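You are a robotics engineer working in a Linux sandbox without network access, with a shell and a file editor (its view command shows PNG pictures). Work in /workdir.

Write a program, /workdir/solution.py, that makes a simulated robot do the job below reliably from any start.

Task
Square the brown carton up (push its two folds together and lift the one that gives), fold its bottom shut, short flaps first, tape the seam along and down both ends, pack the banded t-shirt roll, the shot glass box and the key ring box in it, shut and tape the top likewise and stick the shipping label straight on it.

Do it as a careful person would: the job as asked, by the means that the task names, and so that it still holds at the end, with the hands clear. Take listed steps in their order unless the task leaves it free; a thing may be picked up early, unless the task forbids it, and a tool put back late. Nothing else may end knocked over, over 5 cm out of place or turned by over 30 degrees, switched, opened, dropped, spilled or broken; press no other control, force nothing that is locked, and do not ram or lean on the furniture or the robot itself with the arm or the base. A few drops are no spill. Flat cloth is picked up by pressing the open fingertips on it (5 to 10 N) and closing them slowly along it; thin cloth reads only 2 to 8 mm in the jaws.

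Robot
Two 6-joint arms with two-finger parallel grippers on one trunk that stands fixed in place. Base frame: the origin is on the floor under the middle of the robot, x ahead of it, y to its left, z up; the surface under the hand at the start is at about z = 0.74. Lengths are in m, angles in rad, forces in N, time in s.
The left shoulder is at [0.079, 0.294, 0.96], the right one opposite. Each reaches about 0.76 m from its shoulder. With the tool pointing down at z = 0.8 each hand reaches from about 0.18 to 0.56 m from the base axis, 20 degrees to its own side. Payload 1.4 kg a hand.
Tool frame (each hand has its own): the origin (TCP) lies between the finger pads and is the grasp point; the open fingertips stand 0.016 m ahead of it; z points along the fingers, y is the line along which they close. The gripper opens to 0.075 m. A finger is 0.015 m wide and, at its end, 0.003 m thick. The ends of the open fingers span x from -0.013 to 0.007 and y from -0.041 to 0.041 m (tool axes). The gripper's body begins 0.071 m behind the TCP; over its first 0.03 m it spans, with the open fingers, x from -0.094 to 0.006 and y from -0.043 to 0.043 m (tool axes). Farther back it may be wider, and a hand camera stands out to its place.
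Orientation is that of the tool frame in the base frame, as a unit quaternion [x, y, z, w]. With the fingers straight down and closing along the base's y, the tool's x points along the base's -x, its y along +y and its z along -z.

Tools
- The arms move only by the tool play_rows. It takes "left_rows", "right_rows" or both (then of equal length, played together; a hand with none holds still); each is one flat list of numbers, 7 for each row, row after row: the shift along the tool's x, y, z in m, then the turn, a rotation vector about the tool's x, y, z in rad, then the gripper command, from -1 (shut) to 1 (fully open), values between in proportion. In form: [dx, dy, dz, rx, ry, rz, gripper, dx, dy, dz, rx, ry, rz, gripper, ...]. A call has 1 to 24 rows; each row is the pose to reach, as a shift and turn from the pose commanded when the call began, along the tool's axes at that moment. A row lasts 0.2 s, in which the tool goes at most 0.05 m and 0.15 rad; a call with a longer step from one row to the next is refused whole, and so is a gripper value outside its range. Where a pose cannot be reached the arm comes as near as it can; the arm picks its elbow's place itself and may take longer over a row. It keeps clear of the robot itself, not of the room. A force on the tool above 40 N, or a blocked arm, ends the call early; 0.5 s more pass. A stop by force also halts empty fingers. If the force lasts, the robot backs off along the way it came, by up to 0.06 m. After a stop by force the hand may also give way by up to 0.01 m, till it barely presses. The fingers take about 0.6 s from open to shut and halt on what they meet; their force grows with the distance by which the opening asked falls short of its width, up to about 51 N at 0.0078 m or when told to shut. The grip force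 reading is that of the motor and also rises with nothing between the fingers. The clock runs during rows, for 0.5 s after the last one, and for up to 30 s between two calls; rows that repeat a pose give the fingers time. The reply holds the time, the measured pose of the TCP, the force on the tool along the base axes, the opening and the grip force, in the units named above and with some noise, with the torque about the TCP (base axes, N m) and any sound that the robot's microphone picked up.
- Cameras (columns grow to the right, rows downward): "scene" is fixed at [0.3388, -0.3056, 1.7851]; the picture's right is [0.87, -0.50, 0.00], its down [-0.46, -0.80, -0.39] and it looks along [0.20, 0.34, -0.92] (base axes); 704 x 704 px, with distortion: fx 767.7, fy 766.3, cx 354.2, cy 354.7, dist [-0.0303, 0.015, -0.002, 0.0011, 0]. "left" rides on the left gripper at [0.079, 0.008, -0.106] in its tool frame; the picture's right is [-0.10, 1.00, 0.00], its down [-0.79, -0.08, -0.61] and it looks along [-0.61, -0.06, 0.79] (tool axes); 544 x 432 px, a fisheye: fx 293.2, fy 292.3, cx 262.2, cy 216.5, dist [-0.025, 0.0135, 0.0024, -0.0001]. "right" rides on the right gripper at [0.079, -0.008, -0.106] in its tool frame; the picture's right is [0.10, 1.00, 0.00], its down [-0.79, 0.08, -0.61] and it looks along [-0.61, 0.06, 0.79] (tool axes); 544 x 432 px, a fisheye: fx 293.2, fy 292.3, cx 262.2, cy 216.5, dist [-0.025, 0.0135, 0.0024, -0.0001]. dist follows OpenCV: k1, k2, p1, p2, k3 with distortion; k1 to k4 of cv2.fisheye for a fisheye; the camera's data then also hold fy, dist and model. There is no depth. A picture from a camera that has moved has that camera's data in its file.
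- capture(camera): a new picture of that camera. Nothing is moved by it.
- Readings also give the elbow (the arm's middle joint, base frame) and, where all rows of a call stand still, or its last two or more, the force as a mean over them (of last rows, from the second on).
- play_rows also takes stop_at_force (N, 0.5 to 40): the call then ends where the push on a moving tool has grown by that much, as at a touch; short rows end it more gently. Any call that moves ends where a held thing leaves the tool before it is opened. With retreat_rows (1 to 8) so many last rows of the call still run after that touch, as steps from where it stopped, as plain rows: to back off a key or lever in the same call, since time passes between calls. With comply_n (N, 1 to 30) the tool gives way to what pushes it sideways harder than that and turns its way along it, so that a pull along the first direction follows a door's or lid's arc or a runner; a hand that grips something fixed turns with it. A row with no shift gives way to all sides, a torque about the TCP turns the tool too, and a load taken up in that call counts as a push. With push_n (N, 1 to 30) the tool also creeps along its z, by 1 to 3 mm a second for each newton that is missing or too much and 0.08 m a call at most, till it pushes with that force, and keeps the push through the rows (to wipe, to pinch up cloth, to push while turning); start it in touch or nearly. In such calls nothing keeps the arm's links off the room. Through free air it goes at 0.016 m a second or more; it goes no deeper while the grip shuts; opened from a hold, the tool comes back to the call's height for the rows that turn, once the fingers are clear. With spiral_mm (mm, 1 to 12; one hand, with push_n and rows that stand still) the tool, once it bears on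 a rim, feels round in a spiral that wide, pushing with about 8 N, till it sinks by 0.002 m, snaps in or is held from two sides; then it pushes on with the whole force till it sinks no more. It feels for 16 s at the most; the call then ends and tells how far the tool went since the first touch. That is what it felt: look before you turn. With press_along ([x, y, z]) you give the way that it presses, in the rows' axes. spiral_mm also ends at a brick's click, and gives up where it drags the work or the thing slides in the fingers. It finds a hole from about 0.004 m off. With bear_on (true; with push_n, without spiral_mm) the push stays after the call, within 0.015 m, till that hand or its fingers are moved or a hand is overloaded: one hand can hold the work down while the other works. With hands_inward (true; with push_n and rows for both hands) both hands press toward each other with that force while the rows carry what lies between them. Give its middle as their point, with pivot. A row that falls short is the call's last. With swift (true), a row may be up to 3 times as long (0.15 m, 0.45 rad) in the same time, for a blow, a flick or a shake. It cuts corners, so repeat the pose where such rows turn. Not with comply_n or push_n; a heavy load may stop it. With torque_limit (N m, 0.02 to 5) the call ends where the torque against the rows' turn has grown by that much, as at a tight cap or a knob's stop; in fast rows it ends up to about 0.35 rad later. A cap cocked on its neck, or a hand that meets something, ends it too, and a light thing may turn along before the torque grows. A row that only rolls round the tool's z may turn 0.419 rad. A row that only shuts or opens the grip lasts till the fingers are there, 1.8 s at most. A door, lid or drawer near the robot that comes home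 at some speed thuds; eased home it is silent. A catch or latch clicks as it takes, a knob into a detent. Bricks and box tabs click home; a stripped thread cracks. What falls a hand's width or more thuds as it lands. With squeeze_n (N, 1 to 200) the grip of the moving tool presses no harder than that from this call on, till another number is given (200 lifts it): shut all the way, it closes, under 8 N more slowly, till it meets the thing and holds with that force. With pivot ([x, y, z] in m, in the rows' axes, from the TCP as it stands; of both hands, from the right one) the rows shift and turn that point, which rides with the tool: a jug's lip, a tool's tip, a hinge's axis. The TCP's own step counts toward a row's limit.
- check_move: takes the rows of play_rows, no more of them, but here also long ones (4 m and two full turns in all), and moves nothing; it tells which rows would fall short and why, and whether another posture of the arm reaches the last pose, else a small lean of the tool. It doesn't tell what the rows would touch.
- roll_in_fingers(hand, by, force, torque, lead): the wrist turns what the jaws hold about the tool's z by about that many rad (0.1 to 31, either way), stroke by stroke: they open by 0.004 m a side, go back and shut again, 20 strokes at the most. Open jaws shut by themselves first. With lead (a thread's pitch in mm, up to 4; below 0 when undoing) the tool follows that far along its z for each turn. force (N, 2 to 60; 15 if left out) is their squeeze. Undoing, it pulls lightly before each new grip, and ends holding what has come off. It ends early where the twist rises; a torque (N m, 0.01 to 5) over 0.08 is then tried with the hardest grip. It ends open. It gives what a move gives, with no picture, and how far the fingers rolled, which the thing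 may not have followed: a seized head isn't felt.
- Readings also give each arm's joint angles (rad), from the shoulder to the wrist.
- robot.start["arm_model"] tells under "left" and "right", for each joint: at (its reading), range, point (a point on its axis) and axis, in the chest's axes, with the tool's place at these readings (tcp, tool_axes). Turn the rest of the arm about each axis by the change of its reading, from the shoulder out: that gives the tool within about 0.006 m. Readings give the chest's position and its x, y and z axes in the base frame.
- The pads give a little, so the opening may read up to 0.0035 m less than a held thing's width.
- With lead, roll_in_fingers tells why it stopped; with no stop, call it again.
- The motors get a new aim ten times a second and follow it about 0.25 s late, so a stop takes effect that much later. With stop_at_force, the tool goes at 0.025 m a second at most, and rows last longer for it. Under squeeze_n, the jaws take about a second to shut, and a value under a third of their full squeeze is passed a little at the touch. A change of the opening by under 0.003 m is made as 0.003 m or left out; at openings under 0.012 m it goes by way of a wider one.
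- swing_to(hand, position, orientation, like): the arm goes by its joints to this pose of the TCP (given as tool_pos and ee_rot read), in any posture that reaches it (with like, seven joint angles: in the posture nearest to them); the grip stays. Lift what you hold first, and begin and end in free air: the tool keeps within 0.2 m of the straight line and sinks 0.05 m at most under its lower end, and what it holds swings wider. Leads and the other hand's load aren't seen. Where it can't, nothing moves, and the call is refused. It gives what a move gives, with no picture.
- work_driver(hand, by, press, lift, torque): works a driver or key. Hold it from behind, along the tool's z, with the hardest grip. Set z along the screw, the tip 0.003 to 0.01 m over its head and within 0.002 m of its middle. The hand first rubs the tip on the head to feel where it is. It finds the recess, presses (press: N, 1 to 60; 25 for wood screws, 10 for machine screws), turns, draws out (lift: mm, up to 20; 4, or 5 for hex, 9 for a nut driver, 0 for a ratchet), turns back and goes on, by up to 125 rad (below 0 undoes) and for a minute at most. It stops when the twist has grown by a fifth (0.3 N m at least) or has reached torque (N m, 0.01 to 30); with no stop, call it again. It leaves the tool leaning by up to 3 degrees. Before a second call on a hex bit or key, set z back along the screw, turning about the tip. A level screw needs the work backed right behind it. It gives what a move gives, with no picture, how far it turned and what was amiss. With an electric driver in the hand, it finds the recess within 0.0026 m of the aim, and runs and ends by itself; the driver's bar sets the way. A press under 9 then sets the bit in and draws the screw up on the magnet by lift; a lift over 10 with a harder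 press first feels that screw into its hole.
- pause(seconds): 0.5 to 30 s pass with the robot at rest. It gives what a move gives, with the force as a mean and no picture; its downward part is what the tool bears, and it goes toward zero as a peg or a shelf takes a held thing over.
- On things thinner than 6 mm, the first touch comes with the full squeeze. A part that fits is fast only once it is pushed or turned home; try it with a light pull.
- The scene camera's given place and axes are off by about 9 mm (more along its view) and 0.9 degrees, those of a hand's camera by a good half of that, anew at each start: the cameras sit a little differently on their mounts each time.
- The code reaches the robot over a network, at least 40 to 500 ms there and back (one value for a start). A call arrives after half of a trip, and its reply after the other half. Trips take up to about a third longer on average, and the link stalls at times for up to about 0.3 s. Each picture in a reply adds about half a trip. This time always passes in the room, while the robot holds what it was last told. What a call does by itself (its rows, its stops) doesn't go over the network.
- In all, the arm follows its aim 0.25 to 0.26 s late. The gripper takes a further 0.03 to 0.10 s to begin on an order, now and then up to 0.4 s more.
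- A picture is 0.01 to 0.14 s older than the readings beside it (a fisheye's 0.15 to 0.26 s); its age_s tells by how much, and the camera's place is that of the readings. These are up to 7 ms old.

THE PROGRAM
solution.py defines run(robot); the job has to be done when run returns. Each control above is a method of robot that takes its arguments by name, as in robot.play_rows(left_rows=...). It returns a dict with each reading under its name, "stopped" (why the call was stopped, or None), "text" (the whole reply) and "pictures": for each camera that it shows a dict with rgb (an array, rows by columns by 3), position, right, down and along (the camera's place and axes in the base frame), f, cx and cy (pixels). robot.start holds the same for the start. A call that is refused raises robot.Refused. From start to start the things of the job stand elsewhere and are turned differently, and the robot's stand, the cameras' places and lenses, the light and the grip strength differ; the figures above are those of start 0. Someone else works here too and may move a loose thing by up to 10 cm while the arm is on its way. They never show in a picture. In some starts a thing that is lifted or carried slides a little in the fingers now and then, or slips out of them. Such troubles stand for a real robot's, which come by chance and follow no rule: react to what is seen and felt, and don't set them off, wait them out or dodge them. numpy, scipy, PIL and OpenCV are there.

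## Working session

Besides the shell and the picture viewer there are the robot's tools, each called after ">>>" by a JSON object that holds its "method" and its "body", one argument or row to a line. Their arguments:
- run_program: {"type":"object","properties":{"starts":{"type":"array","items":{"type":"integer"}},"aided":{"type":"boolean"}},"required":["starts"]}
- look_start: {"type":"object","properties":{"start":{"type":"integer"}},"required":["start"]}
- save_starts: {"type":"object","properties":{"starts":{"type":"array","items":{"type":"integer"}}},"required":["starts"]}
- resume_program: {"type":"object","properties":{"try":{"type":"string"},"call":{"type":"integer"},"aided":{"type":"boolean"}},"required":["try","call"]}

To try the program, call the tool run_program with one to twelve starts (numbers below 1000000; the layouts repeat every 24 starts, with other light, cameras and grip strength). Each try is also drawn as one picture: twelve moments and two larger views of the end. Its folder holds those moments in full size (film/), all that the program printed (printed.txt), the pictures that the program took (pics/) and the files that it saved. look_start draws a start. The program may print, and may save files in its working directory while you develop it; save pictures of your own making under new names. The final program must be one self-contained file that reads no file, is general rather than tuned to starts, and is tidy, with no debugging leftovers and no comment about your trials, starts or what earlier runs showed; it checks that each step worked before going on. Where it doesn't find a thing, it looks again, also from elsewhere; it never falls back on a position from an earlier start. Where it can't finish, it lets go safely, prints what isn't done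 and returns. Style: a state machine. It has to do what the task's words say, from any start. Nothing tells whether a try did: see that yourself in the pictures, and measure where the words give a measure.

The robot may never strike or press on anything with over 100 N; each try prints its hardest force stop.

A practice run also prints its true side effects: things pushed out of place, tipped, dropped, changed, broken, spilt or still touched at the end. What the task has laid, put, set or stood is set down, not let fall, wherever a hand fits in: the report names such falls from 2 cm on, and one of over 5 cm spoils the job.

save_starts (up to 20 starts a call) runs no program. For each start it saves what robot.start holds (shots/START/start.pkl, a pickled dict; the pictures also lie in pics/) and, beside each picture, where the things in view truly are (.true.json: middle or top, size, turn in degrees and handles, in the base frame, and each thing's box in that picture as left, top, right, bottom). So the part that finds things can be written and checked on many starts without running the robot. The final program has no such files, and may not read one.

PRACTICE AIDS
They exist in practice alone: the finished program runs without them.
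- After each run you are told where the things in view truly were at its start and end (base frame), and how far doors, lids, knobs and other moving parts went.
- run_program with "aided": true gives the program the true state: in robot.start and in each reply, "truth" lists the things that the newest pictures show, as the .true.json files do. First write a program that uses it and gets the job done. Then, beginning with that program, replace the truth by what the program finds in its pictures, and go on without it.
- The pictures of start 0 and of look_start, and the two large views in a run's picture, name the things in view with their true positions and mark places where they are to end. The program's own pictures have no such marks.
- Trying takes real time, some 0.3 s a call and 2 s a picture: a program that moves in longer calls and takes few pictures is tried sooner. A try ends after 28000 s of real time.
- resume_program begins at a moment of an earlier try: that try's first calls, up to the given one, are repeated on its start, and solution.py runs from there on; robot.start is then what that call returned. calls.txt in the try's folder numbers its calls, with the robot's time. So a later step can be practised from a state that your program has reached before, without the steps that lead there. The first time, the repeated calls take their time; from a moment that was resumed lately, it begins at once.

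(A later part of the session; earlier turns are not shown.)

>>> {"method": "run_program", "body": {
  "starts": [247,251,210,256,21,218,220,23,100,101,102,103],
  "aided": true
}}

```text
start 247: the program ran to its end; ended at 331 s after 175 calls; force stops 0; side effects: none; picture: runs/112_start247/film.png
truly, at the start (base frame, m): brown carton middle [0.511, 0.06, 0.742], turned -90.0 degrees; banded t-shirt roll middle [0.28, 0.068, 0.76], turned 82.0 degrees; brown carton inside top [0.467, 0.06, 0.818], turned -90.0 degrees; shot glass box middle [0.346, -0.31, 0.762], turned -91.0 degrees; key ring box middle [0.303, -0.128, 0.753], turned -100.0 degrees; shipping label middle [0.492, -0.28, 0.815], turned -103.0 degrees; brown carton back bottom flap middle [0.422, -0.09, 0.751], turned to 0.0 degrees (shut 90.0, open 0.0); brown carton left bottom flap middle [0.426, 0.09, 0.748], turned to 0.0 degrees (shut 90.0, open 0.0); brown carton front bottom flap middle [0.422, 0.06, 0.742], turned to 0.0 degrees (shut 90.0, open 0.0); label feeder middle [0.517, -0.286, 0.777], turned -103.0 degrees; brown carton back wall middle [0.511, -0.09, 0.751], turned to 178.0 degrees (shut 90.0, open 0.0); brown carton left wall middle [0.511, 0.09, 0.748], turned to 2.0 degrees (shut 90.0, open 0.0); silicone wrap middle [0.422, -0.415, 0.772], turned -90.0 degrees; brown carton back top flap middle [0.6, -0.091, 0.751], turned to 0.0 degrees (shut 90.0, open 0.0); silicone wrap middle [0.505, -0.415, 0.772], turned -90.0 degrees; brown carton left top flap middle [0.596, 0.089, 0.748], turned to 0.0 degrees (shut 90.0, open 0.0)
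truly, at the end (base frame, m): brown carton middle [0.511, 0.06, 0.742], turned -90.0 degrees; banded t-shirt roll middle [0.28, 0.068, 0.76], turned 82.0 degrees; brown carton inside top [0.467, 0.06, 0.818], turned -90.0 degrees; shot glass box middle [0.346, -0.31, 0.762], turned -91.0 degrees; key ring box middle [0.303, -0.128, 0.753], turned -100.0 degrees; shipping label middle [0.492, -0.28, 0.815], turned -103.0 degrees; folded printed t-shirt middle [0.338, 0.466, 0.792], turned -90.0 degrees; folded printed t-shirt middle [0.344, 0.46, 0.771], turned -89.0 degrees; folded printed t-shirt middle [0.347, 0.464, 0.75], turned -91.0 degrees; silicone wrap middle [0.422, -0.415, 0.772], turned -90.0 degrees; silicone wrap middle [0.422, -0.498, 0.772], turned -90.0 degrees; silicone wrap middle [0.505, -0.415, 0.772], turned -90.0 degrees; label feeder middle [0.517, -0.286, 0.777], turned -103.0 degrees; silicone wrap middle [0.505, -0.498, 0.772], turned -90.0 degrees; red tape gun middle [0.557, 0.26, 0.769], turned 4.0 degrees; brown carton right bottom flap middle [0.426, -0.12, 0.744], turned to -0.0 degrees (shut 90.0, open 0.0)
truly, parts that move: brown carton back bottom flap turns from 90 (shut) to 0 (open) degrees: 0 at the start, 0 to 0 on the way, 0 at the end; brown carton left bottom flap turns from 90 (shut) to 0 (open) degrees: 0 at the start, 0 to 0 on the way, 0 at the end; brown carton front bottom flap turns from 90 (shut) to 0 (open) degrees: 0 at the start, 0 to 0 on the way, 0 at the end; brown carton back wall turns from 90 (shut) to 0 (open) degrees: 178 at the start, 178 to 178 on the way, 178 at the end; brown carton left wall turns from 90 (shut) to 0 (open) degrees: 2 at the start, 2 to 2 on the way, 2 at the end; brown carton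 back top flap turns from 90 (shut) to 0 (open) degrees: 0 at the start, 0 to 0 on the way, 0 at the end; brown carton left top flap turns from 90 (shut) to 0 (open) degrees: 0 at the start, 0 to 0 on the way, 0 at the end; brown carton front top flap turns from 90 (shut) to 0 (open) degrees: 0 at the start, 0 to 0 on the way, 0 at the end
survey: the t-shirt roll is not to be seen
survey: the t-shirt roll is not to be seen
survey: the t-shirt roll is not to be seen
survey: the t-shirt roll is not to be seen
Not done: square the carton up; fold and tape the bottom; pack the goods; fold and tape the top; put the tape gun back; stick the label on

start 251: the program ran to its end; ended at 1249 s after 542 calls; force stops 0; side effects: none; picture: runs/112_start251/film.png
truly, at the start (base frame, m): brown carton middle [0.498, 0.093, 0.742], turned -98.0 degrees; banded t-shirt roll middle [0.329, 0.255, 0.76], turned 63.0 degrees; brown carton inside top [0.454, 0.099, 0.818], turned -98.0 degrees; shot glass box middle [0.493, -0.213, 0.762], turned -81.0 degrees; key ring box middle [0.303, -0.214, 0.753], turned -166.0 degrees; shipping label middle [0.624, -0.251, 0.815], turned -53.0 degrees; silicone wrap middle [0.422, -0.448, 0.772], turned -90.0 degrees; brown carton left bottom flap middle [0.418, 0.134, 0.748], turned to 0.0 degrees (shut 90.0, open 0.0); brown carton front bottom flap middle [0.41, 0.105, 0.742], turned to 0.0 degrees (shut 90.0, open 0.0); silicone wrap middle [0.422, -0.365, 0.772], turned -90.0 degrees; silicone wrap middle [0.505, -0.448, 0.772], turned -90.0 degrees; oven rack middle [0.482, -0.59, 0.799], turned -90.0 degrees; brown carton back bottom flap middle [0.39, -0.044, 0.751], turned to 0.0 degrees (shut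 90.0, open 0.0); white shot glass middle [0.417, -0.726, 0.78], turned -90.0 degrees; brown carton left wall middle [0.502, 0.122, 0.748], turned to 2.0 degrees (shut 90.0, open 0.0); silicone wrap middle [0.505, -0.365, 0.772], turned -90.0 degrees
truly, at the end (base frame, m): brown carton middle [0.39, 0.085, 0.792], turned 25.0 degrees; shipping label middle [0.413, 0.038, 0.845], turned -65.0 degrees; folded printed t-shirt middle [0.338, 0.516, 0.792], turned -90.0 degrees; silicone wrap middle [0.422, -0.365, 0.772], turned -90.0 degrees; silicone wrap middle [0.422, -0.448, 0.772], turned -90.0 degrees; folded printed t-shirt middle [0.344, 0.51, 0.771], turned -89.0 degrees; folded printed t-shirt middle [0.347, 0.514, 0.75], turned -91.0 degrees; silicone wrap middle [0.505, -0.365, 0.772], turned -90.0 degrees; silicone wrap middle [0.505, -0.448, 0.772], turned -90.0 degrees; oven rack middle [0.482, -0.59, 0.799], turned -90.0 degrees; brown carton front top flap middle [0.406, 0.051, 0.843], turned to 90.2 degrees (shut 90.0, open 0.0); brown carton left top flap middle [0.36, -0.013, 0.839], turned to 89.9 degrees (shut 90.0, open 0.0); brown carton left wall middle [0.325, -0.029, 0.792], turned to 89.5 degrees (shut 90.0, open 0.0); white shot glass middle [0.417, -0.726, 0.78], turned -90.0 degrees; hold-down cross middle [0.624, -0.425, 0.748], turned -87.0 degrees; brown carton back wall middle [0.455, -0.054, 0.792], turned to 90.5 degrees (shut 90.0, open 0.0)
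truly, parts that move: brown carton left bottom flap turns from 90 (shut) to 0 (open) degrees: 0 at the start, 0 to 97 on the way, 89.7 at the end; brown carton front bottom flap turns from 90 (shut) to 0 (open) degrees: 0 at the start, -5.6 to 90.3 on the way, 90 at the end; brown carton back bottom flap turns from 90 (shut) to 0 (open) degrees: 0 at the start, -6.8 to 90.3 on the way, 90 at the end; brown carton left wall turns from 90 (shut) to 0 (open) degrees: 2 at the start, 2 to 135 on the way, 89.5 at the end; brown carton right bottom flap turns from 90 (shut) to 0 (open) degrees: -0 at the start, -0.9 to 92.6 on the way, 89.7 at the end; brown carton back wall turns from 90 (shut) to 0 (open) degrees: 178 at the start, 45 to 178 on the way, 90.5 at the end; brown carton right wall turns from 90 (shut) to 0 (open) degrees: 2 at the start, 2 to 135 on the way, 89.5 at the end; brown carton back top flap turns from 90 (shut) to 0 (open) degrees: 0 at the start, 0 to 90.3 on the way, 90 at the end

start 210: the program ran to its end; ended at 1147 s after 546 calls; force stops 0; side effects: none; picture: runs/112_start210/film.png
truly, at the start (base frame, m): banded t-shirt roll middle [0.338, 0.311, 0.76], turned 33.0 degrees; brown carton inside top [0.448, 0.053, 0.818], turned 162.0 degrees; shot glass box middle [0.274, -0.146, 0.762], turned -15.0 degrees; key ring box middle [0.525, -0.222, 0.753], turned 140.0 degrees; shipping label middle [0.653, -0.15, 0.815], turned -78.0 degrees; brown carton back bottom flap middle [0.32, 0.143, 0.751], turned to 0.0 degrees (shut 90.0, open 0.0); brown carton right bottom flap middle [0.29, 0.148, 0.744], turned to -0.0 degrees (shut 90.0, open 0.0); brown carton back wall middle [0.291, 0.058, 0.751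], turned to 178.0 degrees (shut 90.0, open 0.0); brown carton right wall middle [0.263, 0.068, 0.744], turned to 2.0 degrees (shut 90.0, open 0.0); silicone wrap middle [0.422, -0.315, 0.772], turned -90.0 degrees; brown carton left top flap middle [0.435, -0.079, 0.748], turned to 0.0 degrees (shut 90.0, open 0.0); brown carton front top flap middle [0.405, -0.073, 0.742], turned to 0.0 degrees (shut 90.0, open 0.0); brown carton front bottom flap middle [0.462, 0.095, 0.742], turned to 0.0 degrees (shut 90.0, open 0.0); brown carton back top flap middle [0.263, -0.026, 0.751], turned to 0.0 degrees (shut 90.0, open 0.0); brown carton right top flap middle [0.236, -0.013, 0.744], turned to -0.0 degrees (shut 90.0, open 0.0); silicone wrap middle [0.505, -0.315, 0.772], turned -90.0 degrees
truly, at the end (base frame, m): brown carton middle [0.396, 0.081, 0.792], turned 25.0 degrees; shipping label middle [0.418, 0.028, 0.845], turned -66.0 degrees; silicone wrap middle [0.422, -0.398, 0.772], turned -90.0 degrees; silicone wrap middle [0.422, -0.315, 0.772], turned -90.0 degrees; folded printed t-shirt middle [0.338, 0.566, 0.792], turned -90.0 degrees; folded printed t-shirt middle [0.344, 0.56, 0.771], turned -89.0 degrees; silicone wrap middle [0.505, -0.398, 0.772], turned -90.0 degrees; folded printed t-shirt middle [0.347, 0.564, 0.75], turned -91.0 degrees; silicone wrap middle [0.505, -0.315, 0.772], turned -90.0 degrees; oven rack middle [0.482, -0.54, 0.799], turned -90.0 degrees; white shot glass middle [0.417, -0.676, 0.78], turned -90.0 degrees; brown carton front top flap middle [0.412, 0.047, 0.843], turned to 90.2 degrees (shut 90.0, open 0.0); brown carton left top flap middle [0.366, -0.017, 0.839], turned to 89.9 degrees (shut 90.0, open 0.0); brown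 carton left wall middle [0.332, -0.033, 0.792], turned to 89.8 degrees (shut 90.0, open 0.0); brown carton back wall middle [0.461, -0.058, 0.792], turned to 90.2 degrees (shut 90.0, open 0.0); brown carton back top flap middle [0.445, -0.023, 0.843], turned to 90.1 degrees (shut 90.0, open 0.0)
truly, parts that move: brown carton back bottom flap turns from 90 (shut) to 0 (open) degrees: 0 at the start, -10.5 to 90.3 on the way, 90.1 at the end; brown carton right bottom flap turns from 90 (shut) to 0 (open) degrees: -0 at the start, -4.3 to 93.5 on the way, 89.9 at the end; brown carton back wall turns from 90 (shut) to 0 (open) degrees: 178 at the start, 45 to 178 on the way, 90.2 at the end; brown carton right wall turns from 90 (shut) to 0 (open) degrees: 2 at the start, 2 to 135 on the way, 89.8 at the end; brown carton left top flap turns from 90 (shut) to 0 (open) degrees: 0 at the start, -4.9 to 93.5 on the way, 89.9 at the end; brown carton front top flap turns from 90 (shut) to 0 (open) degrees: 0 at the start, -0.4 to 90.3 on the way, 90.2 at the end; brown carton front bottom flap turns from 90 (shut) to 0 (open) degrees: 0 at the start, -7.6 to 90.3 on the way, 90 at the end; brown carton back top flap turns from 90 (shut) to 0 (open) degrees: 0 at the start, -1.8 to 90.3 on the way, 90.1 at the end

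start 256: the program ran to its end; ended at 1066 s after 535 calls; force stops 0; side effects: none; picture: runs/112_start256/film.png
truly, at the start (base frame, m): brown carton middle [0.514, 0.093, 0.742], turned -86.0 degrees; banded t-shirt roll middle [0.351, 0.254, 0.76], turned -142.0 degrees; brown carton inside top [0.47, 0.09, 0.818], turned -86.0 degrees; shot glass box middle [0.503, -0.232, 0.762], turned -102.0 degrees; key ring box middle [0.281, -0.107, 0.753], turned -89.0 degrees; shipping label middle [0.648, -0.232, 0.815], turned -63.0 degrees; brown carton left bottom flap middle [0.427, 0.117, 0.748], turned to 0.0 degrees (shut 90.0, open 0.0); brown carton front bottom flap middle [0.426, 0.087, 0.742], turned to 0.0 degrees (shut 90.0, open 0.0); brown carton back bottom flap middle [0.436, -0.063, 0.751], turned to 0.0 degrees (shut 90.0, open 0.0); brown carton left wall middle [0.512, 0.123, 0.748], turned to 2.0 degrees (shut 90.0, open 0.0); silicone wrap middle [0.422, -0.365, 0.772], turned -90.0 degrees; brown carton back wall middle [0.525, -0.056, 0.751], turned to 178.0 degrees (shut 90.0, open 0.0); brown carton left top flap middle [0.597, 0.129, 0.748], turned to 0.0 degrees (shut 90.0, open 0.0); silicone wrap middle [0.505, -0.365, 0.772], turned -90.0 degrees; brown carton front top flap middle [0.603, 0.1, 0.742], turned to 0.0 degrees (shut 90.0, open 0.0); silicone wrap middle [0.422, -0.448, 0.772], turned -90.0 degrees
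truly, at the end (base frame, m): brown carton middle [0.388, 0.08, 0.792], turned 25.0 degrees; shipping label middle [0.413, 0.03, 0.845], turned -65.0 degrees; folded printed t-shirt middle [0.338, 0.516, 0.792], turned -90.0 degrees; silicone wrap middle [0.422, -0.365, 0.772], turned -90.0 degrees; folded printed t-shirt middle [0.344, 0.51, 0.771], turned -89.0 degrees; silicone wrap middle [0.422, -0.448, 0.772], turned -90.0 degrees; folded printed t-shirt middle [0.347, 0.514, 0.75], turned -91.0 degrees; silicone wrap middle [0.505, -0.365, 0.772], turned -90.0 degrees; silicone wrap middle [0.505, -0.448, 0.772], turned -90.0 degrees; oven rack middle [0.482, -0.59, 0.799], turned -90.0 degrees; brown carton front top flap middle [0.404, 0.045, 0.843], turned to 90.2 degrees (shut 90.0, open 0.0); brown carton left top flap middle [0.359, -0.018, 0.839], turned to 89.9 degrees (shut 90.0, open 0.0); brown carton left wall middle [0.324, -0.035, 0.792], turned to 89.6 degrees (shut 90.0, open 0.0); brown carton back top flap middle [0.438, -0.024, 0.843], turned to 90.0 degrees (shut 90.0, open 0.0); brown carton back wall middle [0.454, -0.059, 0.792], turned to 90.4 degrees (shut 90.0, open 0.0); white shot glass middle [0.417, -0.726, 0.78], turned -90.0 degrees
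truly, parts that move: brown carton left bottom flap turns from 90 (shut) to 0 (open) degrees: 0 at the start, 0 to 99.8 on the way, 89.9 at the end; brown carton front bottom flap turns from 90 (shut) to 0 (open) degrees: 0 at the start, -6.8 to 90.3 on the way, 90 at the end; brown carton back bottom flap turns from 90 (shut) to 0 (open) degrees: 0 at the start, -7 to 90.3 on the way, 90 at the end; brown carton left wall turns from 90 (shut) to 0 (open) degrees: 2 at the start, 2 to 135 on the way, 89.6 at the end; brown carton back wall turns from 90 (shut) to 0 (open) degrees: 178 at the start, 45 to 178 on the way, 90.4 at the end; brown carton left top flap turns from 90 (shut) to 0 (open) degrees: 0 at the start, -3.6 to 94 on the way, 89.9 at the end; brown carton front top flap turns from 90 (shut) to 0 (open) degrees: 0 at the start, -1.1 to 90.3 on the way, 90.2 at the end; brown carton back top flap turns from 90 (shut) to 0 (open) degrees: 0 at the start, -1.4 to 90.3 on the way, 90 at the end

start 21: the program ran to its end; ended at 1342 s after 568 calls; force stops 0; side effects: none; picture: runs/112_start21/film.png
truly, at the start (base frame, m): brown carton middle [0.49, 0.123, 0.742], turned -69.0 degrees; banded t-shirt roll middle [0.304, 0.324, 0.76], turned -118.0 degrees; brown carton inside top [0.449, 0.107, 0.818], turned -69.0 degrees; shot glass box middle [0.379, -0.121, 0.762], turned 1.0 degrees; key ring box middle [0.526, -0.218, 0.753], turned 67.0 degrees; shipping label middle [0.65, -0.19, 0.815], turned -94.0 degrees; brown carton left bottom flap middle [0.4, 0.121, 0.748], turned to 0.0 degrees (shut 90.0, open 0.0); brown carton front bottom flap middle [0.407, 0.091, 0.742], turned to 0.0 degrees (shut 90.0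, open 0.0); brown carton left wall middle [0.48, 0.151, 0.748], turned to 2.0 degrees (shut 90.0, open 0.0); silicone wrap middle [0.472, -0.398, 0.772], turned -90.0 degrees; silicone wrap middle [0.472, -0.315, 0.772], turned -90.0 degrees; brown carton left top flap middle [0.559, 0.181, 0.748], turned to 0.0 degrees (shut 90.0, open 0.0); brown carton front top flap middle [0.573, 0.154, 0.742], turned to 0.0 degrees (shut 90.0, open 0.0); silicone wrap middle [0.555, -0.398, 0.772], turned -90.0 degrees; oven rack middle [0.532, -0.54, 0.799], turned -90.0 degrees; white shot glass middle [0.467, -0.676, 0.78], turned -90.0 degrees
truly, at the end (base frame, m): brown carton middle [0.395, 0.086, 0.792], turned 24.0 degrees; shipping label middle [0.414, 0.035, 0.845], turned -66.0 degrees; silicone wrap middle [0.472, -0.398, 0.772], turned -90.0 degrees; silicone wrap middle [0.472, -0.315, 0.772], turned -90.0 degrees; folded printed t-shirt middle [0.388, 0.566, 0.792], turned -90.0 degrees; folded printed t-shirt middle [0.394, 0.56, 0.771], turned -89.0 degrees; folded printed t-shirt middle [0.397, 0.564, 0.75], turned -91.0 degrees; silicone wrap middle [0.555, -0.398, 0.772], turned -90.0 degrees; silicone wrap middle [0.555, -0.315, 0.772], turned -90.0 degrees; oven rack middle [0.532, -0.54, 0.799], turned -90.0 degrees; brown carton front top flap middle [0.41, 0.051, 0.843], turned to 90.2 degrees (shut 90.0, open 0.0); white shot glass middle [0.467, -0.676, 0.78], turned -90.0 degrees; brown carton left top flap middle [0.364, -0.012, 0.839], turned to 89.9 degrees (shut 90.0, open 0.0); brown carton left wall middle [0.329, -0.028, 0.792], turned to 89.5 degrees (shut 90.0, open 0.0); brown carton back wall middle [0.458, -0.054, 0.792], turned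 to 90.5 degrees (shut 90.0, open 0.0); brown carton back top flap middle [0.443, -0.019, 0.843], turned to 90.1 degrees (shut 90.0, open 0.0)
truly, parts that move: brown carton left bottom flap turns from 90 (shut) to 0 (open) degrees: 0 at the start, -3.1 to 103.3 on the way, 89.7 at the end; brown carton front bottom flap turns from 90 (shut) to 0 (open) degrees: 0 at the start, -5.2 to 90.3 on the way, 90 at the end; brown carton left wall turns from 90 (shut) to 0 (open) degrees: 2 at the start, 2 to 135 on the way, 89.5 at the end; brown carton left top flap turns from 90 (shut) to 0 (open) degrees: 0 at the start, 0 to 90 on the way, 89.9 at the end; brown carton front top flap turns from 90 (shut) to 0 (open) degrees: 0 at the start, -1.3 to 90.3 on the way, 90.2 at the end; brown carton back bottom flap turns from 90 (shut) to 0 (open) degrees: 0 at the start, -12.8 to 90.3 on the way, 90 at the end; brown carton right bottom flap turns from 90 (shut) to 0 (open) degrees: -0 at the start, -0.1 to 91 on the way, 89.7 at the end; brown carton back wall turns from 90 (shut) to 0 (open) degrees: 178 at the start, 45 to 178 on the way, 90.5 at the end
park: the key ring box is not in the jaws

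start 218: the program ran to its end; ended at 1444 s after 541 calls; force stops 0; side effects: none; picture: runs/112_start218/film.png
truly, at the start (base frame, m): banded t-shirt roll middle [0.31, 0.284, 0.76], turned -67.0 degrees; brown carton inside top [0.416, 0.046, 0.818], turned -74.0 degrees; shot glass box middle [0.509, -0.247, 0.762], turned 134.0 degrees; key ring box middle [0.267, -0.152, 0.753], turned 75.0 degrees; shipping label middle [0.649, -0.244, 0.815], turned -104.0 degrees; silicone wrap middle [0.422, -0.448, 0.772], turned -90.0 degrees; oven rack middle [0.482, -0.59, 0.799], turned -90.0 degrees; white shot glass middle [0.417, -0.726, 0.78], turned -90.0 degrees; silicone wrap middle [0.422, -0.365, 0.772], turned -90.0 degrees; silicone wrap middle [0.505, -0.448, 0.772], turned -90.0 degrees; brown carton left bottom flap middle [0.369, 0.064, 0.748], turned to 0.0 degrees (shut 90.0, open 0.0); brown carton front bottom flap middle [0.374, 0.034, 0.742], turned to 0.0 degrees (shut 90.0, open 0.0); silicone wrap middle [0.505, -0.365, 0.772], turned -90.0 degrees; brown carton left wall middle [0.45, 0.088, 0.748], turned to 2.0 degrees (shut 90.0, open 0.0); white shot glass middle [0.563, -0.726, 0.78], turned -90.0 degrees; brown carton left top flap middle [0.532, 0.112, 0.748], turned to 0.0 degrees (shut 90.0, open 0.0)
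truly, at the end (base frame, m): brown carton middle [0.391, 0.087, 0.792], turned 25.0 degrees; shipping label middle [0.421, 0.027, 0.845], turned -64.0 degrees; folded printed t-shirt middle [0.338, 0.516, 0.792], turned -90.0 degrees; folded printed t-shirt middle [0.344, 0.51, 0.771], turned -89.0 degrees; silicone wrap middle [0.422, -0.365, 0.772], turned -90.0 degrees; folded printed t-shirt middle [0.347, 0.514, 0.75], turned -91.0 degrees; silicone wrap middle [0.422, -0.448, 0.772], turned -90.0 degrees; silicone wrap middle [0.505, -0.365, 0.772], turned -90.0 degrees; silicone wrap middle [0.505, -0.448, 0.772], turned -90.0 degrees; brown carton front top flap middle [0.407, 0.052, 0.843], turned to 90.2 degrees (shut 90.0, open 0.0); oven rack middle [0.482, -0.59, 0.799], turned -90.0 degrees; brown carton right top flap middle [0.487, 0.046, 0.839], turned to 89.9 degrees (shut 90.0, open 0.0); brown carton left top flap middle [0.362, -0.011, 0.839], turned to 89.9 degrees (shut 90.0, open 0.0); brown carton left wall middle [0.327, -0.028, 0.792], turned to 89.2 degrees (shut 90.0, open 0.0); white shot glass middle [0.417, -0.726, 0.78], turned -90.0 degrees; brown carton back top flap middle [0.442, -0.018, 0.843], turned to 90.2 degrees (shut 90.0, open 0.0)
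truly, parts that move: brown carton left bottom flap turns from 90 (shut) to 0 (open) degrees: 0 at the start, -3.2 to 99.5 on the way, 89.7 at the end; brown carton front bottom flap turns from 90 (shut) to 0 (open) degrees: 0 at the start, -5.7 to 90.3 on the way, 90 at the end; brown carton left wall turns from 90 (shut) to 0 (open) degrees: 2 at the start, 2 to 135 on the way, 89.2 at the end; brown carton left top flap turns from 90 (shut) to 0 (open) degrees: 0 at the start, 0 to 92.9 on the way, 89.9 at the end; brown carton back bottom flap turns from 90 (shut) to 0 (open) degrees: 0 at the start, -7 to 90.3 on the way, 90.1 at the end; brown carton right bottom flap turns from 90 (shut) to 0 (open) degrees: -0 at the start, -0.1 to 95.5 on the way, 89.7 at the end; brown carton back wall turns from 90 (shut) to 0 (open) degrees: 178 at the start, 45 to 178 on the way, 90.8 at the end; brown carton right wall turns from 90 (shut) to 0 (open) degrees: 2 at the start, 2 to 135 on the way, 89.2 at the end

start 220: the program ran to its end; ended at 1581 s after 644 calls; force stops 0; side effects: none; picture: runs/112_start220/film.png
truly, at the start (base frame, m): brown carton middle [0.483, 0.122, 0.742], turned -61.0 degrees; banded t-shirt roll middle [0.435, 0.366, 0.76], turned 175.0 degrees; brown carton inside top [0.444, 0.1, 0.818], turned -61.0 degrees; shot glass box middle [0.583, -0.215, 0.762], turned -84.0 degrees; key ring box middle [0.385, -0.162, 0.753], turned 72.0 degrees; shipping label middle [0.712, -0.179, 0.815], turned -84.0 degrees; brown carton left bottom flap middle [0.394, 0.106, 0.748], turned to 0.0 degrees (shut 90.0, open 0.0); brown carton front bottom flap middle [0.406, 0.078, 0.742], turned to 0.0 degrees (shut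 90.0, open 0.0); brown carton left wall middle [0.468, 0.148, 0.748], turned to 2.0 degrees (shut 90.0, open 0.0); silicone wrap middle [0.472, -0.398, 0.772], turned -90.0 degrees; silicone wrap middle [0.472, -0.315, 0.772], turned -90.0 degrees; brown carton left top flap middle [0.542, 0.19, 0.748], turned to 0.0 degrees (shut 90.0, open 0.0); silicone wrap middle [0.555, -0.398, 0.772], turned -90.0 degrees; white shot glass middle [0.467, -0.676, 0.78], turned -90.0 degrees; brown carton front top flap middle [0.561, 0.165, 0.742], turned to 0.0 degrees (shut 90.0, open 0.0); oven rack middle [0.532, -0.54, 0.799], turned -90.0 degrees
truly, at the end (base frame, m): brown carton middle [0.394, 0.083, 0.792], turned 24.0 degrees; shipping label middle [0.418, 0.04, 0.845], turned -66.0 degrees; silicone wrap middle [0.472, -0.398, 0.772], turned -90.0 degrees; silicone wrap middle [0.472, -0.315, 0.772], turned -90.0 degrees; folded printed t-shirt middle [0.388, 0.566, 0.792], turned -90.0 degrees; folded printed t-shirt middle [0.394, 0.56, 0.771], turned -89.0 degrees; folded printed t-shirt middle [0.397, 0.565, 0.75], turned -91.0 degrees; silicone wrap middle [0.555, -0.398, 0.772], turned -90.0 degrees; silicone wrap middle [0.555, -0.315, 0.772], turned -90.0 degrees; oven rack middle [0.532, -0.54, 0.799], turned -90.0 degrees; brown carton front top flap middle [0.41, 0.049, 0.843], turned to 90.2 degrees (shut 90.0, open 0.0); white shot glass middle [0.467, -0.676, 0.78], turned -90.0 degrees; brown carton left top flap middle [0.364, -0.015, 0.839], turned to 89.9 degrees (shut 90.0, open 0.0); brown carton left wall middle [0.329, -0.03, 0.792], turned to 89.7 degrees (shut 90.0, open 0.0); brown carton back wall middle [0.458, -0.056, 0.792], turned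 to 90.3 degrees (shut 90.0, open 0.0); brown carton back top flap middle [0.442, -0.022, 0.843], turned to 90.1 degrees (shut 90.0, open 0.0)
truly, parts that move: brown carton left bottom flap turns from 90 (shut) to 0 (open) degrees: 0 at the start, 0 to 96.8 on the way, 89.7 at the end; brown carton front bottom flap turns from 90 (shut) to 0 (open) degrees: 0 at the start, -5.1 to 90.3 on the way, 90 at the end; brown carton left wall turns from 90 (shut) to 0 (open) degrees: 2 at the start, 2 to 135 on the way, 89.7 at the end; brown carton left top flap turns from 90 (shut) to 0 (open) degrees: 0 at the start, -2.1 to 92 on the way, 89.9 at the end; brown carton front top flap turns from 90 (shut) to 0 (open) degrees: 0 at the start, -4.1 to 90.3 on the way, 90.2 at the end; brown carton back bottom flap turns from 90 (shut) to 0 (open) degrees: 0 at the start, -6.9 to 90.3 on the way, 90 at the end; brown carton right bottom flap turns from 90 (shut) to 0 (open) degrees: -0 at the start, -0.7 to 93 on the way, 89.9 at the end; brown carton back wall turns from 90 (shut) to 0 (open) degrees: 178 at the start, 45 to 178 on the way, 90.3 at the end
tape: the roller does not run on the carton
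tape: the tape gun does not sit in the hand as it should

start 23: the program ran to its end; ended at 1134 s after 542 calls; force stops 0; side effects: none; picture: runs/112_start23/film.png
truly, at the start (base frame, m): banded t-shirt roll middle [0.37, 0.351, 0.76], turned 17.0 degrees; brown carton inside top [0.495, 0.154, 0.818], turned -105.0 degrees; shot glass box middle [0.292, -0.109, 0.762], turned -66.0 degrees; key ring box middle [0.47, -0.163, 0.753], turned -14.0 degrees; shipping label middle [0.599, -0.224, 0.815], turned -92.0 degrees; silicone wrap middle [0.422, -0.398, 0.772], turned -90.0 degrees; silicone wrap middle [0.422, -0.315, 0.772], turned -90.0 degrees; silicone wrap middle [0.505, -0.398, 0.772], turned -90.0 degrees; brown carton front bottom flap middle [0.453, 0.165, 0.742], turned to 0.0 degrees (shut 90.0, open 0.0); oven rack middle [0.482, -0.54, 0.799], turned -90.0 degrees; brown carton left bottom flap middle [0.464, 0.194, 0.748], turned to 0.0 degrees (shut 90.0, open 0.0); brown carton back bottom flap middle [0.414, 0.02, 0.751], turned to 0.0 degrees (shut 90.0, open 0.0); silicone wrap middle [0.505, -0.315, 0.772], turned -90.0 degrees; white shot glass middle [0.417, -0.676, 0.78], turned -90.0 degrees; brown carton right bottom flap middle [0.411, -0.01, 0.744], turned to -0.0 degrees (shut 90.0, open 0.0); brown carton left wall middle [0.546, 0.172, 0.748], turned to 2.0 degrees (shut 90.0, open 0.0)
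truly, at the end (base frame, m): brown carton middle [0.39, 0.075, 0.792], turned 25.0 degrees; shipping label middle [0.413, 0.023, 0.845], turned -64.0 degrees; silicone wrap middle [0.422, -0.398, 0.772], turned -90.0 degrees; folded printed t-shirt middle [0.338, 0.566, 0.792], turned -90.0 degrees; silicone wrap middle [0.422, -0.315, 0.772], turned -90.0 degrees; folded printed t-shirt middle [0.344, 0.56, 0.771], turned -89.0 degrees; folded printed t-shirt middle [0.347, 0.564, 0.75], turned -91.0 degrees; silicone wrap middle [0.505, -0.398, 0.772], turned -90.0 degrees; silicone wrap middle [0.505, -0.315, 0.772], turned -90.0 degrees; oven rack middle [0.482, -0.54, 0.799], turned -90.0 degrees; white shot glass middle [0.417, -0.676, 0.78], turned -90.0 degrees; brown carton front top flap middle [0.407, 0.04, 0.843], turned to 90.2 degrees (shut 90.0, open 0.0); brown carton left top flap middle [0.362, -0.023, 0.839], turned to 89.9 degrees (shut 90.0, open 0.0); brown carton left wall middle [0.327, -0.04, 0.792], turned to 89.4 degrees (shut 90.0, open 0.0); brown carton back top flap middle [0.441, -0.029, 0.843], turned to 90.0 degrees (shut 90.0, open 0.0); brown carton back wall middle [0.457, -0.063, 0.792], turned to 90.6 degrees (shut 90.0, open 0.0)
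truly, parts that move: brown carton front bottom flap turns from 90 (shut) to 0 (open) degrees: 0 at the start, -6.8 to 90.3 on the way, 90 at the end; brown carton left bottom flap turns from 90 (shut) to 0 (open) degrees: 0 at the start, -3.9 to 98.8 on the way, 89.7 at the end; brown carton back bottom flap turns from 90 (shut) to 0 (open) degrees: 0 at the start, -6.4 to 90.3 on the way, 90 at the end; brown carton right bottom flap turns from 90 (shut) to 0 (open) degrees: -0 at the start, -0 to 91.7 on the way, 89.7 at the end; brown carton left wall turns from 90 (shut) to 0 (open) degrees: 2 at the start, 2 to 135 on the way, 89.4 at the end; brown carton back wall turns from 90 (shut) to 0 (open) degrees: 178 at the start, 45 to 178 on the way, 90.6 at the end; brown carton right wall turns from 90 (shut) to 0 (open) degrees: 2 at the start, 2 to 135 on the way, 89.4 at the end; brown carton right top flap turns from 90 (shut) to 0 (open) degrees: -0 at the start, -0.5 to 98.4 on the way, 89.9 at the end

start 100: the program ran to its end; ended at 1848 s after 635 calls; force stops 0; side effects: none; picture: runs/112_start100/film.png
truly, at the start (base frame, m): brown carton middle [0.483, 0.122, 0.742], turned -61.0 degrees; banded t-shirt roll middle [0.435, 0.366, 0.76], turned 175.0 degrees; brown carton inside top [0.444, 0.1, 0.818], turned -61.0 degrees; shot glass box middle [0.583, -0.215, 0.762], turned -84.0 degrees; key ring box middle [0.385, -0.162, 0.753], turned 72.0 degrees; shipping label middle [0.712, -0.179, 0.815], turned -84.0 degrees; brown carton left bottom flap middle [0.394, 0.106, 0.748], turned to 0.0 degrees (shut 90.0, open 0.0); brown carton left wall middle [0.468, 0.148, 0.748], turned to 2.0 degrees (shut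 90.0, open 0.0); brown carton front bottom flap middle [0.406, 0.078, 0.742], turned to 0.0 degrees (shut 90.0, open 0.0); silicone wrap middle [0.472, -0.398, 0.772], turned -90.0 degrees; brown carton left top flap middle [0.542, 0.19, 0.748], turned to 0.0 degrees (shut 90.0, open 0.0); silicone wrap middle [0.472, -0.315, 0.772], turned -90.0 degrees; brown carton front top flap middle [0.561, 0.165, 0.742], turned to 0.0 degrees (shut 90.0, open 0.0); silicone wrap middle [0.555, -0.398, 0.772], turned -90.0 degrees; white shot glass middle [0.467, -0.676, 0.78], turned -90.0 degrees; oven rack middle [0.532, -0.54, 0.799], turned -90.0 degrees
truly, at the end (base frame, m): brown carton middle [0.391, 0.082, 0.792], turned 25.0 degrees; shipping label middle [0.414, 0.031, 0.845], turned -64.0 degrees; silicone wrap middle [0.472, -0.398, 0.772], turned -90.0 degrees; folded printed t-shirt middle [0.388, 0.566, 0.792], turned -90.0 degrees; silicone wrap middle [0.472, -0.315, 0.772], turned -90.0 degrees; folded printed t-shirt middle [0.394, 0.56, 0.771], turned -89.0 degrees; folded printed t-shirt middle [0.397, 0.565, 0.75], turned -91.0 degrees; silicone wrap middle [0.555, -0.398, 0.772], turned -90.0 degrees; silicone wrap middle [0.555, -0.315, 0.772], turned -90.0 degrees; oven rack middle [0.532, -0.54, 0.799], turned -90.0 degrees; brown carton front top flap middle [0.407, 0.047, 0.843], turned to 90.2 degrees (shut 90.0, open 0.0); white shot glass middle [0.467, -0.676, 0.78], turned -90.0 degrees; brown carton left top flap middle [0.362, -0.016, 0.839], turned to 89.9 degrees (shut 90.0, open 0.0); brown carton left wall middle [0.327, -0.033, 0.792], turned to 89.4 degrees (shut 90.0, open 0.0); brown carton back top flap middle [0.441, -0.022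, 0.843], turned to 90.1 degrees (shut 90.0, open 0.0); brown carton back wall middle [0.457, -0.057, 0.792], turned to 90.6 degrees (shut 90.0, open 0.0)
truly, parts that move: brown carton left bottom flap turns from 90 (shut) to 0 (open) degrees: 0 at the start, -0.9 to 98.9 on the way, 89.7 at the end; brown carton left wall turns from 90 (shut) to 0 (open) degrees: 2 at the start, 2 to 135 on the way, 89.4 at the end; brown carton front bottom flap turns from 90 (shut) to 0 (open) degrees: 0 at the start, -8.1 to 90.3 on the way, 90 at the end; brown carton left top flap turns from 90 (shut) to 0 (open) degrees: 0 at the start, -2.4 to 91.7 on the way, 89.9 at the end; brown carton front top flap turns from 90 (shut) to 0 (open) degrees: 0 at the start, -1.1 to 90.3 on the way, 90.2 at the end; brown carton back bottom flap turns from 90 (shut) to 0 (open) degrees: 0 at the start, -7 to 90.3 on the way, 90 at the end; brown carton right bottom flap turns from 90 (shut) to 0 (open) degrees: -0 at the start, -5.1 to 92.5 on the way, 89.7 at the end; brown carton back wall turns from 90 (shut) to 0 (open) degrees: 178 at the start, 45 to 178 on the way, 90.6 at the end
fold_short: a short flap's crease has not given
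fold_short: a short flap's crease has not given

start 101: the program ran to its end; ended at 1093 s after 529 calls; force stops 0; side effects: none; picture: runs/112_start101/film.png
truly, at the start (base frame, m): banded t-shirt roll middle [0.305, 0.055, 0.76], turned -91.0 degrees; brown carton inside top [0.43, 0.189, 0.818], turned -86.0 degrees; shot glass box middle [0.469, -0.14, 0.762], turned -164.0 degrees; key ring box middle [0.297, -0.179, 0.753], turned -123.0 degrees; shipping label middle [0.622, -0.125, 0.815], turned -90.0 degrees; brown carton left bottom flap middle [0.387, 0.216, 0.748], turned to 0.0 degrees (shut 90.0, open 0.0); brown carton front bottom flap middle [0.385, 0.185, 0.742], turned to 0.0 degrees (shut 90.0, open 0.0); brown carton left wall middle [0.472, 0.222, 0.748], turned to 2.0 degrees (shut 90.0, open 0.0); silicone wrap middle [0.422, -0.348, 0.772], turned -90.0 degrees; brown carton back bottom flap middle [0.397, 0.036, 0.751], turned to 0.0 degrees (shut 90.0, open 0.0); brown carton left top flap middle [0.556, 0.229, 0.748], turned to 0.0 degrees (shut 90.0, open 0.0); silicone wrap middle [0.422, -0.265, 0.772], turned -90.0 degrees; white shot glass middle [0.417, -0.626, 0.78], turned -90.0 degrees; brown carton right bottom flap middle [0.403, 0.006, 0.744], turned to -0.0 degrees (shut 90.0, open 0.0); brown carton back wall middle [0.486, 0.043, 0.751], turned to 178.0 degrees (shut 90.0, open 0.0); brown carton front top flap middle [0.563, 0.199, 0.742], turned to 0.0 degrees (shut 90.0, open 0.0)
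truly, at the end (base frame, m): brown carton middle [0.388, 0.079, 0.792], turned 25.0 degrees; shipping label middle [0.418, 0.032, 0.845], turned -64.0 degrees; silicone wrap middle [0.422, -0.348, 0.772], turned -90.0 degrees; silicone wrap middle [0.422, -0.265, 0.772], turned -90.0 degrees; folded printed t-shirt middle [0.338, 0.616, 0.792], turned -90.0 degrees; silicone wrap middle [0.505, -0.348, 0.772], turned -90.0 degrees; folded printed t-shirt middle [0.344, 0.61, 0.771], turned -89.0 degrees; oven rack middle [0.482, -0.49, 0.799], turned -90.0 degrees; silicone wrap middle [0.505, -0.265, 0.772], turned -90.0 degrees; folded printed t-shirt middle [0.347, 0.614, 0.75], turned -91.0 degrees; white shot glass middle [0.417, -0.626, 0.78], turned -90.0 degrees; brown carton front top flap middle [0.404, 0.044, 0.843], turned to 90.2 degrees (shut 90.0, open 0.0); brown carton left top flap middle [0.359, -0.02, 0.839], turned to 89.9 degrees (shut 90.0, open 0.0); brown carton left wall middle [0.325, -0.036, 0.792], turned to 89.6 degrees (shut 90.0, open 0.0); red tape gun middle [0.614, 0.377, 0.769], turned 1.0 degrees; brown carton back top flap middle [0.438, -0.025, 0.843], turned to 90.1 degrees (shut 90.0, open 0.0)
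truly, parts that move: brown carton left bottom flap turns from 90 (shut) to 0 (open) degrees: 0 at the start, -1.6 to 102.5 on the way, 89.7 at the end; brown carton front bottom flap turns from 90 (shut) to 0 (open) degrees: 0 at the start, -8.1 to 90.3 on the way, 90 at the end; brown carton left wall turns from 90 (shut) to 0 (open) degrees: 2 at the start, 2 to 135 on the way, 89.6 at the end; brown carton back bottom flap turns from 90 (shut) to 0 (open) degrees: 0 at the start, -10 to 90.3 on the way, 90 at the end; brown carton left top flap turns from 90 (shut) to 0 (open) degrees: 0 at the start, 0 to 92.7 on the way, 89.9 at the end; brown carton right bottom flap turns from 90 (shut) to 0 (open) degrees: -0 at the start, -0.9 to 93.1 on the way, 89.7 at the end; brown carton back wall turns from 90 (shut) to 0 (open) degrees: 178 at the start, 45 to 178 on the way, 90.4 at the end; brown carton front top flap turns from 90 (shut) to 0 (open) degrees: 0 at the start, -0.2 to 90.3 on the way, 90.2 at the end

start 102: the program ran to its end; ended at 929 s after 442 calls; force stops 0; side effects: none; picture: runs/112_start102/film.png
truly, at the start (base frame, m): brown carton middle [0.447, 0.187, 0.742], turned -12.0 degrees; banded t-shirt roll middle [0.422, 0.402, 0.76], turned -89.0 degrees; brown carton inside top [0.438, 0.143, 0.818], turned -12.0 degrees; shot glass box middle [0.529, -0.164, 0.762], turned 93.0 degrees; key ring box middle [0.233, -0.015, 0.753], turned -16.0 degrees; shipping label middle [0.644, -0.137, 0.815], turned -82.0 degrees; brown carton left wall middle [0.418, 0.193, 0.748], turned to 2.0 degrees (shut 90.0, open 0.0); brown carton left bottom flap middle [0.4, 0.111, 0.748], turned to 0.0 degrees (shut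 90.0, open 0.0); silicone wrap middle [0.422, -0.348, 0.772], turned -90.0 degrees; brown carton left top flap middle [0.436, 0.276, 0.748], turned to 0.0 degrees (shut 90.0, open 0.0); brown carton front bottom flap middle [0.428, 0.1, 0.742], turned to 0.0 degrees (shut 90.0, open 0.0); brown carton front top flap middle [0.466, 0.274, 0.742], turned to 0.0 degrees (shut 90.0, open 0.0); silicone wrap middle [0.422, -0.265, 0.772], turned -90.0 degrees; oven rack middle [0.482, -0.49, 0.799], turned -90.0 degrees; white shot glass middle [0.417, -0.626, 0.78], turned -90.0 degrees; silicone wrap middle [0.505, -0.348, 0.772], turned -90.0 degrees
truly, at the end (base frame, m): brown carton middle [0.365, 0.117, 0.792], turned 7.0 degrees; banded t-shirt roll middle [0.379, -0.002, 0.767], turned -174.0 degrees; brown carton inside top [0.375, 0.041, 0.748], turned 7.0 degrees; shot glass box middle [0.368, 0.067, 0.77], turned 7.0 degrees; key ring box middle [0.238, -0.378, 0.753], turned -90.0 degrees; shipping label middle [0.644, -0.137, 0.815], turned -82.0 degrees; silicone wrap middle [0.422, -0.348, 0.772], turned -90.0 degrees; silicone wrap middle [0.422, -0.265, 0.772], turned -90.0 degrees; brown carton front top flap middle [0.365, 0.116, 0.881], turned to 0.4 degrees (shut 90.0, open 0.0); silicone wrap middle [0.505, -0.348, 0.772], turned -90.0 degrees; oven rack middle [0.482, -0.49, 0.799], turned -90.0 degrees; silicone wrap middle [0.505, -0.265, 0.772], turned -90.0 degrees; brown carton left top flap middle [0.269, 0.027, 0.877], turned to 0.2 degrees (shut 90.0, open 0.0); white shot glass middle [0.417, -0.626, 0.78], turned -90.0 degrees; red tape gun middle [0.476, 0.377, 0.769], turned 80.0 degrees; brown carton right top flap middle [0.481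, 0.054, 0.877], turned to 0.0 degrees (shut 90.0, open 0.0)
truly, parts that move: brown carton left wall turns from 90 (shut) to 0 (open) degrees: 2 at the start, 2 to 135 on the way, 89.5 at the end; brown carton left bottom flap turns from 90 (shut) to 0 (open) degrees: 0 at the start, -3.4 to 101.2 on the way, 89.9 at the end; brown carton left top flap turns from 90 (shut) to 0 (open) degrees: 0 at the start, 0 to 0.4 on the way, 0.2 at the end; brown carton front bottom flap turns from 90 (shut) to 0 (open) degrees: 0 at the start, -7.6 to 90.3 on the way, 90.2 at the end; brown carton front top flap turns from 90 (shut) to 0 (open) degrees: 0 at the start, -0.8 to 2.1 on the way, 0.4 at the end; brown carton back bottom flap turns from 90 (shut) to 0 (open) degrees: 0 at the start, -10.3 to 90.3 on the way, 90.1 at the end; brown carton right bottom flap turns from 90 (shut) to 0 (open) degrees: -0 at the start, -0.1 to 93.7 on the way, 89.9 at the end; brown carton back wall turns from 90 (shut) to 0 (open) degrees: 178 at the start, 45 to 178 on the way, 90.5 at the end
park: stopped in row 3 (right hand): the held thing left the tool; the commanded pose is now the measured one
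pack: the right hand cannot reach
pack: the right hand cannot reach
pack: the right hand cannot reach
pack: the right hand cannot reach
Not done: pack the goods; fold and tape the top; put the tape gun back; stick the label on

start 103: the program ran to its end; ended at 1201 s after 511 calls; force stops 1, the hardest at 40 N; side effects: none; picture: runs/112_start103/film.png
truly, at the start (base frame, m): banded t-shirt roll middle [0.28, 0.068, 0.76], turned 82.0 degrees; brown carton inside top [0.466, 0.06, 0.818], turned -90.0 degrees; shot glass box middle [0.346, -0.31, 0.762], turned -91.0 degrees; key ring box middle [0.303, -0.128, 0.753], turned -100.0 degrees; shipping label middle [0.492, -0.28, 0.815], turned -103.0 degrees; brown carton left bottom flap middle [0.426, 0.09, 0.748], turned to 0.0 degrees (shut 90.0, open 0.0); brown carton front bottom flap middle [0.422, 0.06, 0.742], turned to 0.0 degrees (shut 90.0, open 0.0); brown carton back bottom flap middle [0.422, -0.09, 0.751], turned to 0.0 degrees (shut 90.0, open 0.0); brown carton left wall middle [0.511, 0.09, 0.748], turned to 2.0 degrees (shut 90.0, open 0.0); brown carton back wall middle [0.511, -0.09, 0.751], turned to 178.0 degrees (shut 90.0, open 0.0); label feeder middle [0.517, -0.286, 0.777], turned -103.0 degrees; brown carton left top flap middle [0.596, 0.09, 0.748], turned to 0.0 degrees (shut 90.0, open 0.0); brown carton front top flap middle [0.6, 0.059, 0.742], turned to 0.0 degrees (shut 90.0, open 0.0); red tape gun middle [0.557, 0.26, 0.769], turned 4.0 degrees; silicone wrap middle [0.422, -0.415, 0.772], turned -90.0 degrees; brown carton back top flap middle [0.6, -0.09, 0.751], turned to 0.0 degrees (shut 90.0, open 0.0)
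truly, at the end (base frame, m): brown carton middle [0.394, 0.085, 0.792], turned 24.0 degrees; shipping label middle [0.415, 0.04, 0.845], turned -65.0 degrees; folded printed t-shirt middle [0.338, 0.466, 0.792], turned -90.0 degrees; folded printed t-shirt middle [0.344, 0.46, 0.771], turned -89.0 degrees; silicone wrap middle [0.422, -0.415, 0.772], turned -90.0 degrees; folded printed t-shirt middle [0.347, 0.464, 0.75], turned -91.0 degrees; silicone wrap middle [0.422, -0.498, 0.772], turned -90.0 degrees; silicone wrap middle [0.505, -0.415, 0.772], turned -90.0 degrees; label feeder middle [0.518, -0.286, 0.777], turned -104.0 degrees; silicone wrap middle [0.505, -0.498, 0.772], turned -90.0 degrees; brown carton front top flap middle [0.41, 0.05, 0.843], turned to 90.2 degrees (shut 90.0, open 0.0); red tape gun middle [0.557, 0.259, 0.769], turned 5.0 degrees; oven rack middle [0.482, -0.64, 0.799], turned -90.0 degrees; brown carton left top flap middle [0.364, -0.013, 0.839], turned to 89.9 degrees (shut 90.0, open 0.0); brown carton left wall middle [0.329, -0.029, 0.792], turned to 89.3 degrees (shut 90.0, open 0.0); brown carton right top flap middle [0.489, 0.043, 0.839], turned to 89.9 degrees (shut 90.0, open 0.0)
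truly, parts that move: brown carton left bottom flap turns from 90 (shut) to 0 (open) degrees: 0 at the start, -1.3 to 99.3 on the way, 89.7 at the end; brown carton front bottom flap turns from 90 (shut) to 0 (open) degrees: 0 at the start, -6.8 to 90.3 on the way, 90 at the end; brown carton back bottom flap turns from 90 (shut) to 0 (open) degrees: 0 at the start, -8.8 to 90.3 on the way, 90 at the end; brown carton left wall turns from 90 (shut) to 0 (open) degrees: 2 at the start, 2 to 135 on the way, 89.3 at the end; brown carton back wall turns from 90 (shut) to 0 (open) degrees: 178 at the start, 45 to 178 on the way, 90.7 at the end; brown carton left top flap turns from 90 (shut) to 0 (open) degrees: 0 at the start, 0 to 92.3 on the way, 89.9 at the end; brown carton front top flap turns from 90 (shut) to 0 (open) degrees: 0 at the start, -1.6 to 90.3 on the way, 90.2 at the end; brown carton back top flap turns from 90 (shut) to 0 (open) degrees: 0 at the start, -1.3 to 90.3 on the way, 90.1 at the end
```

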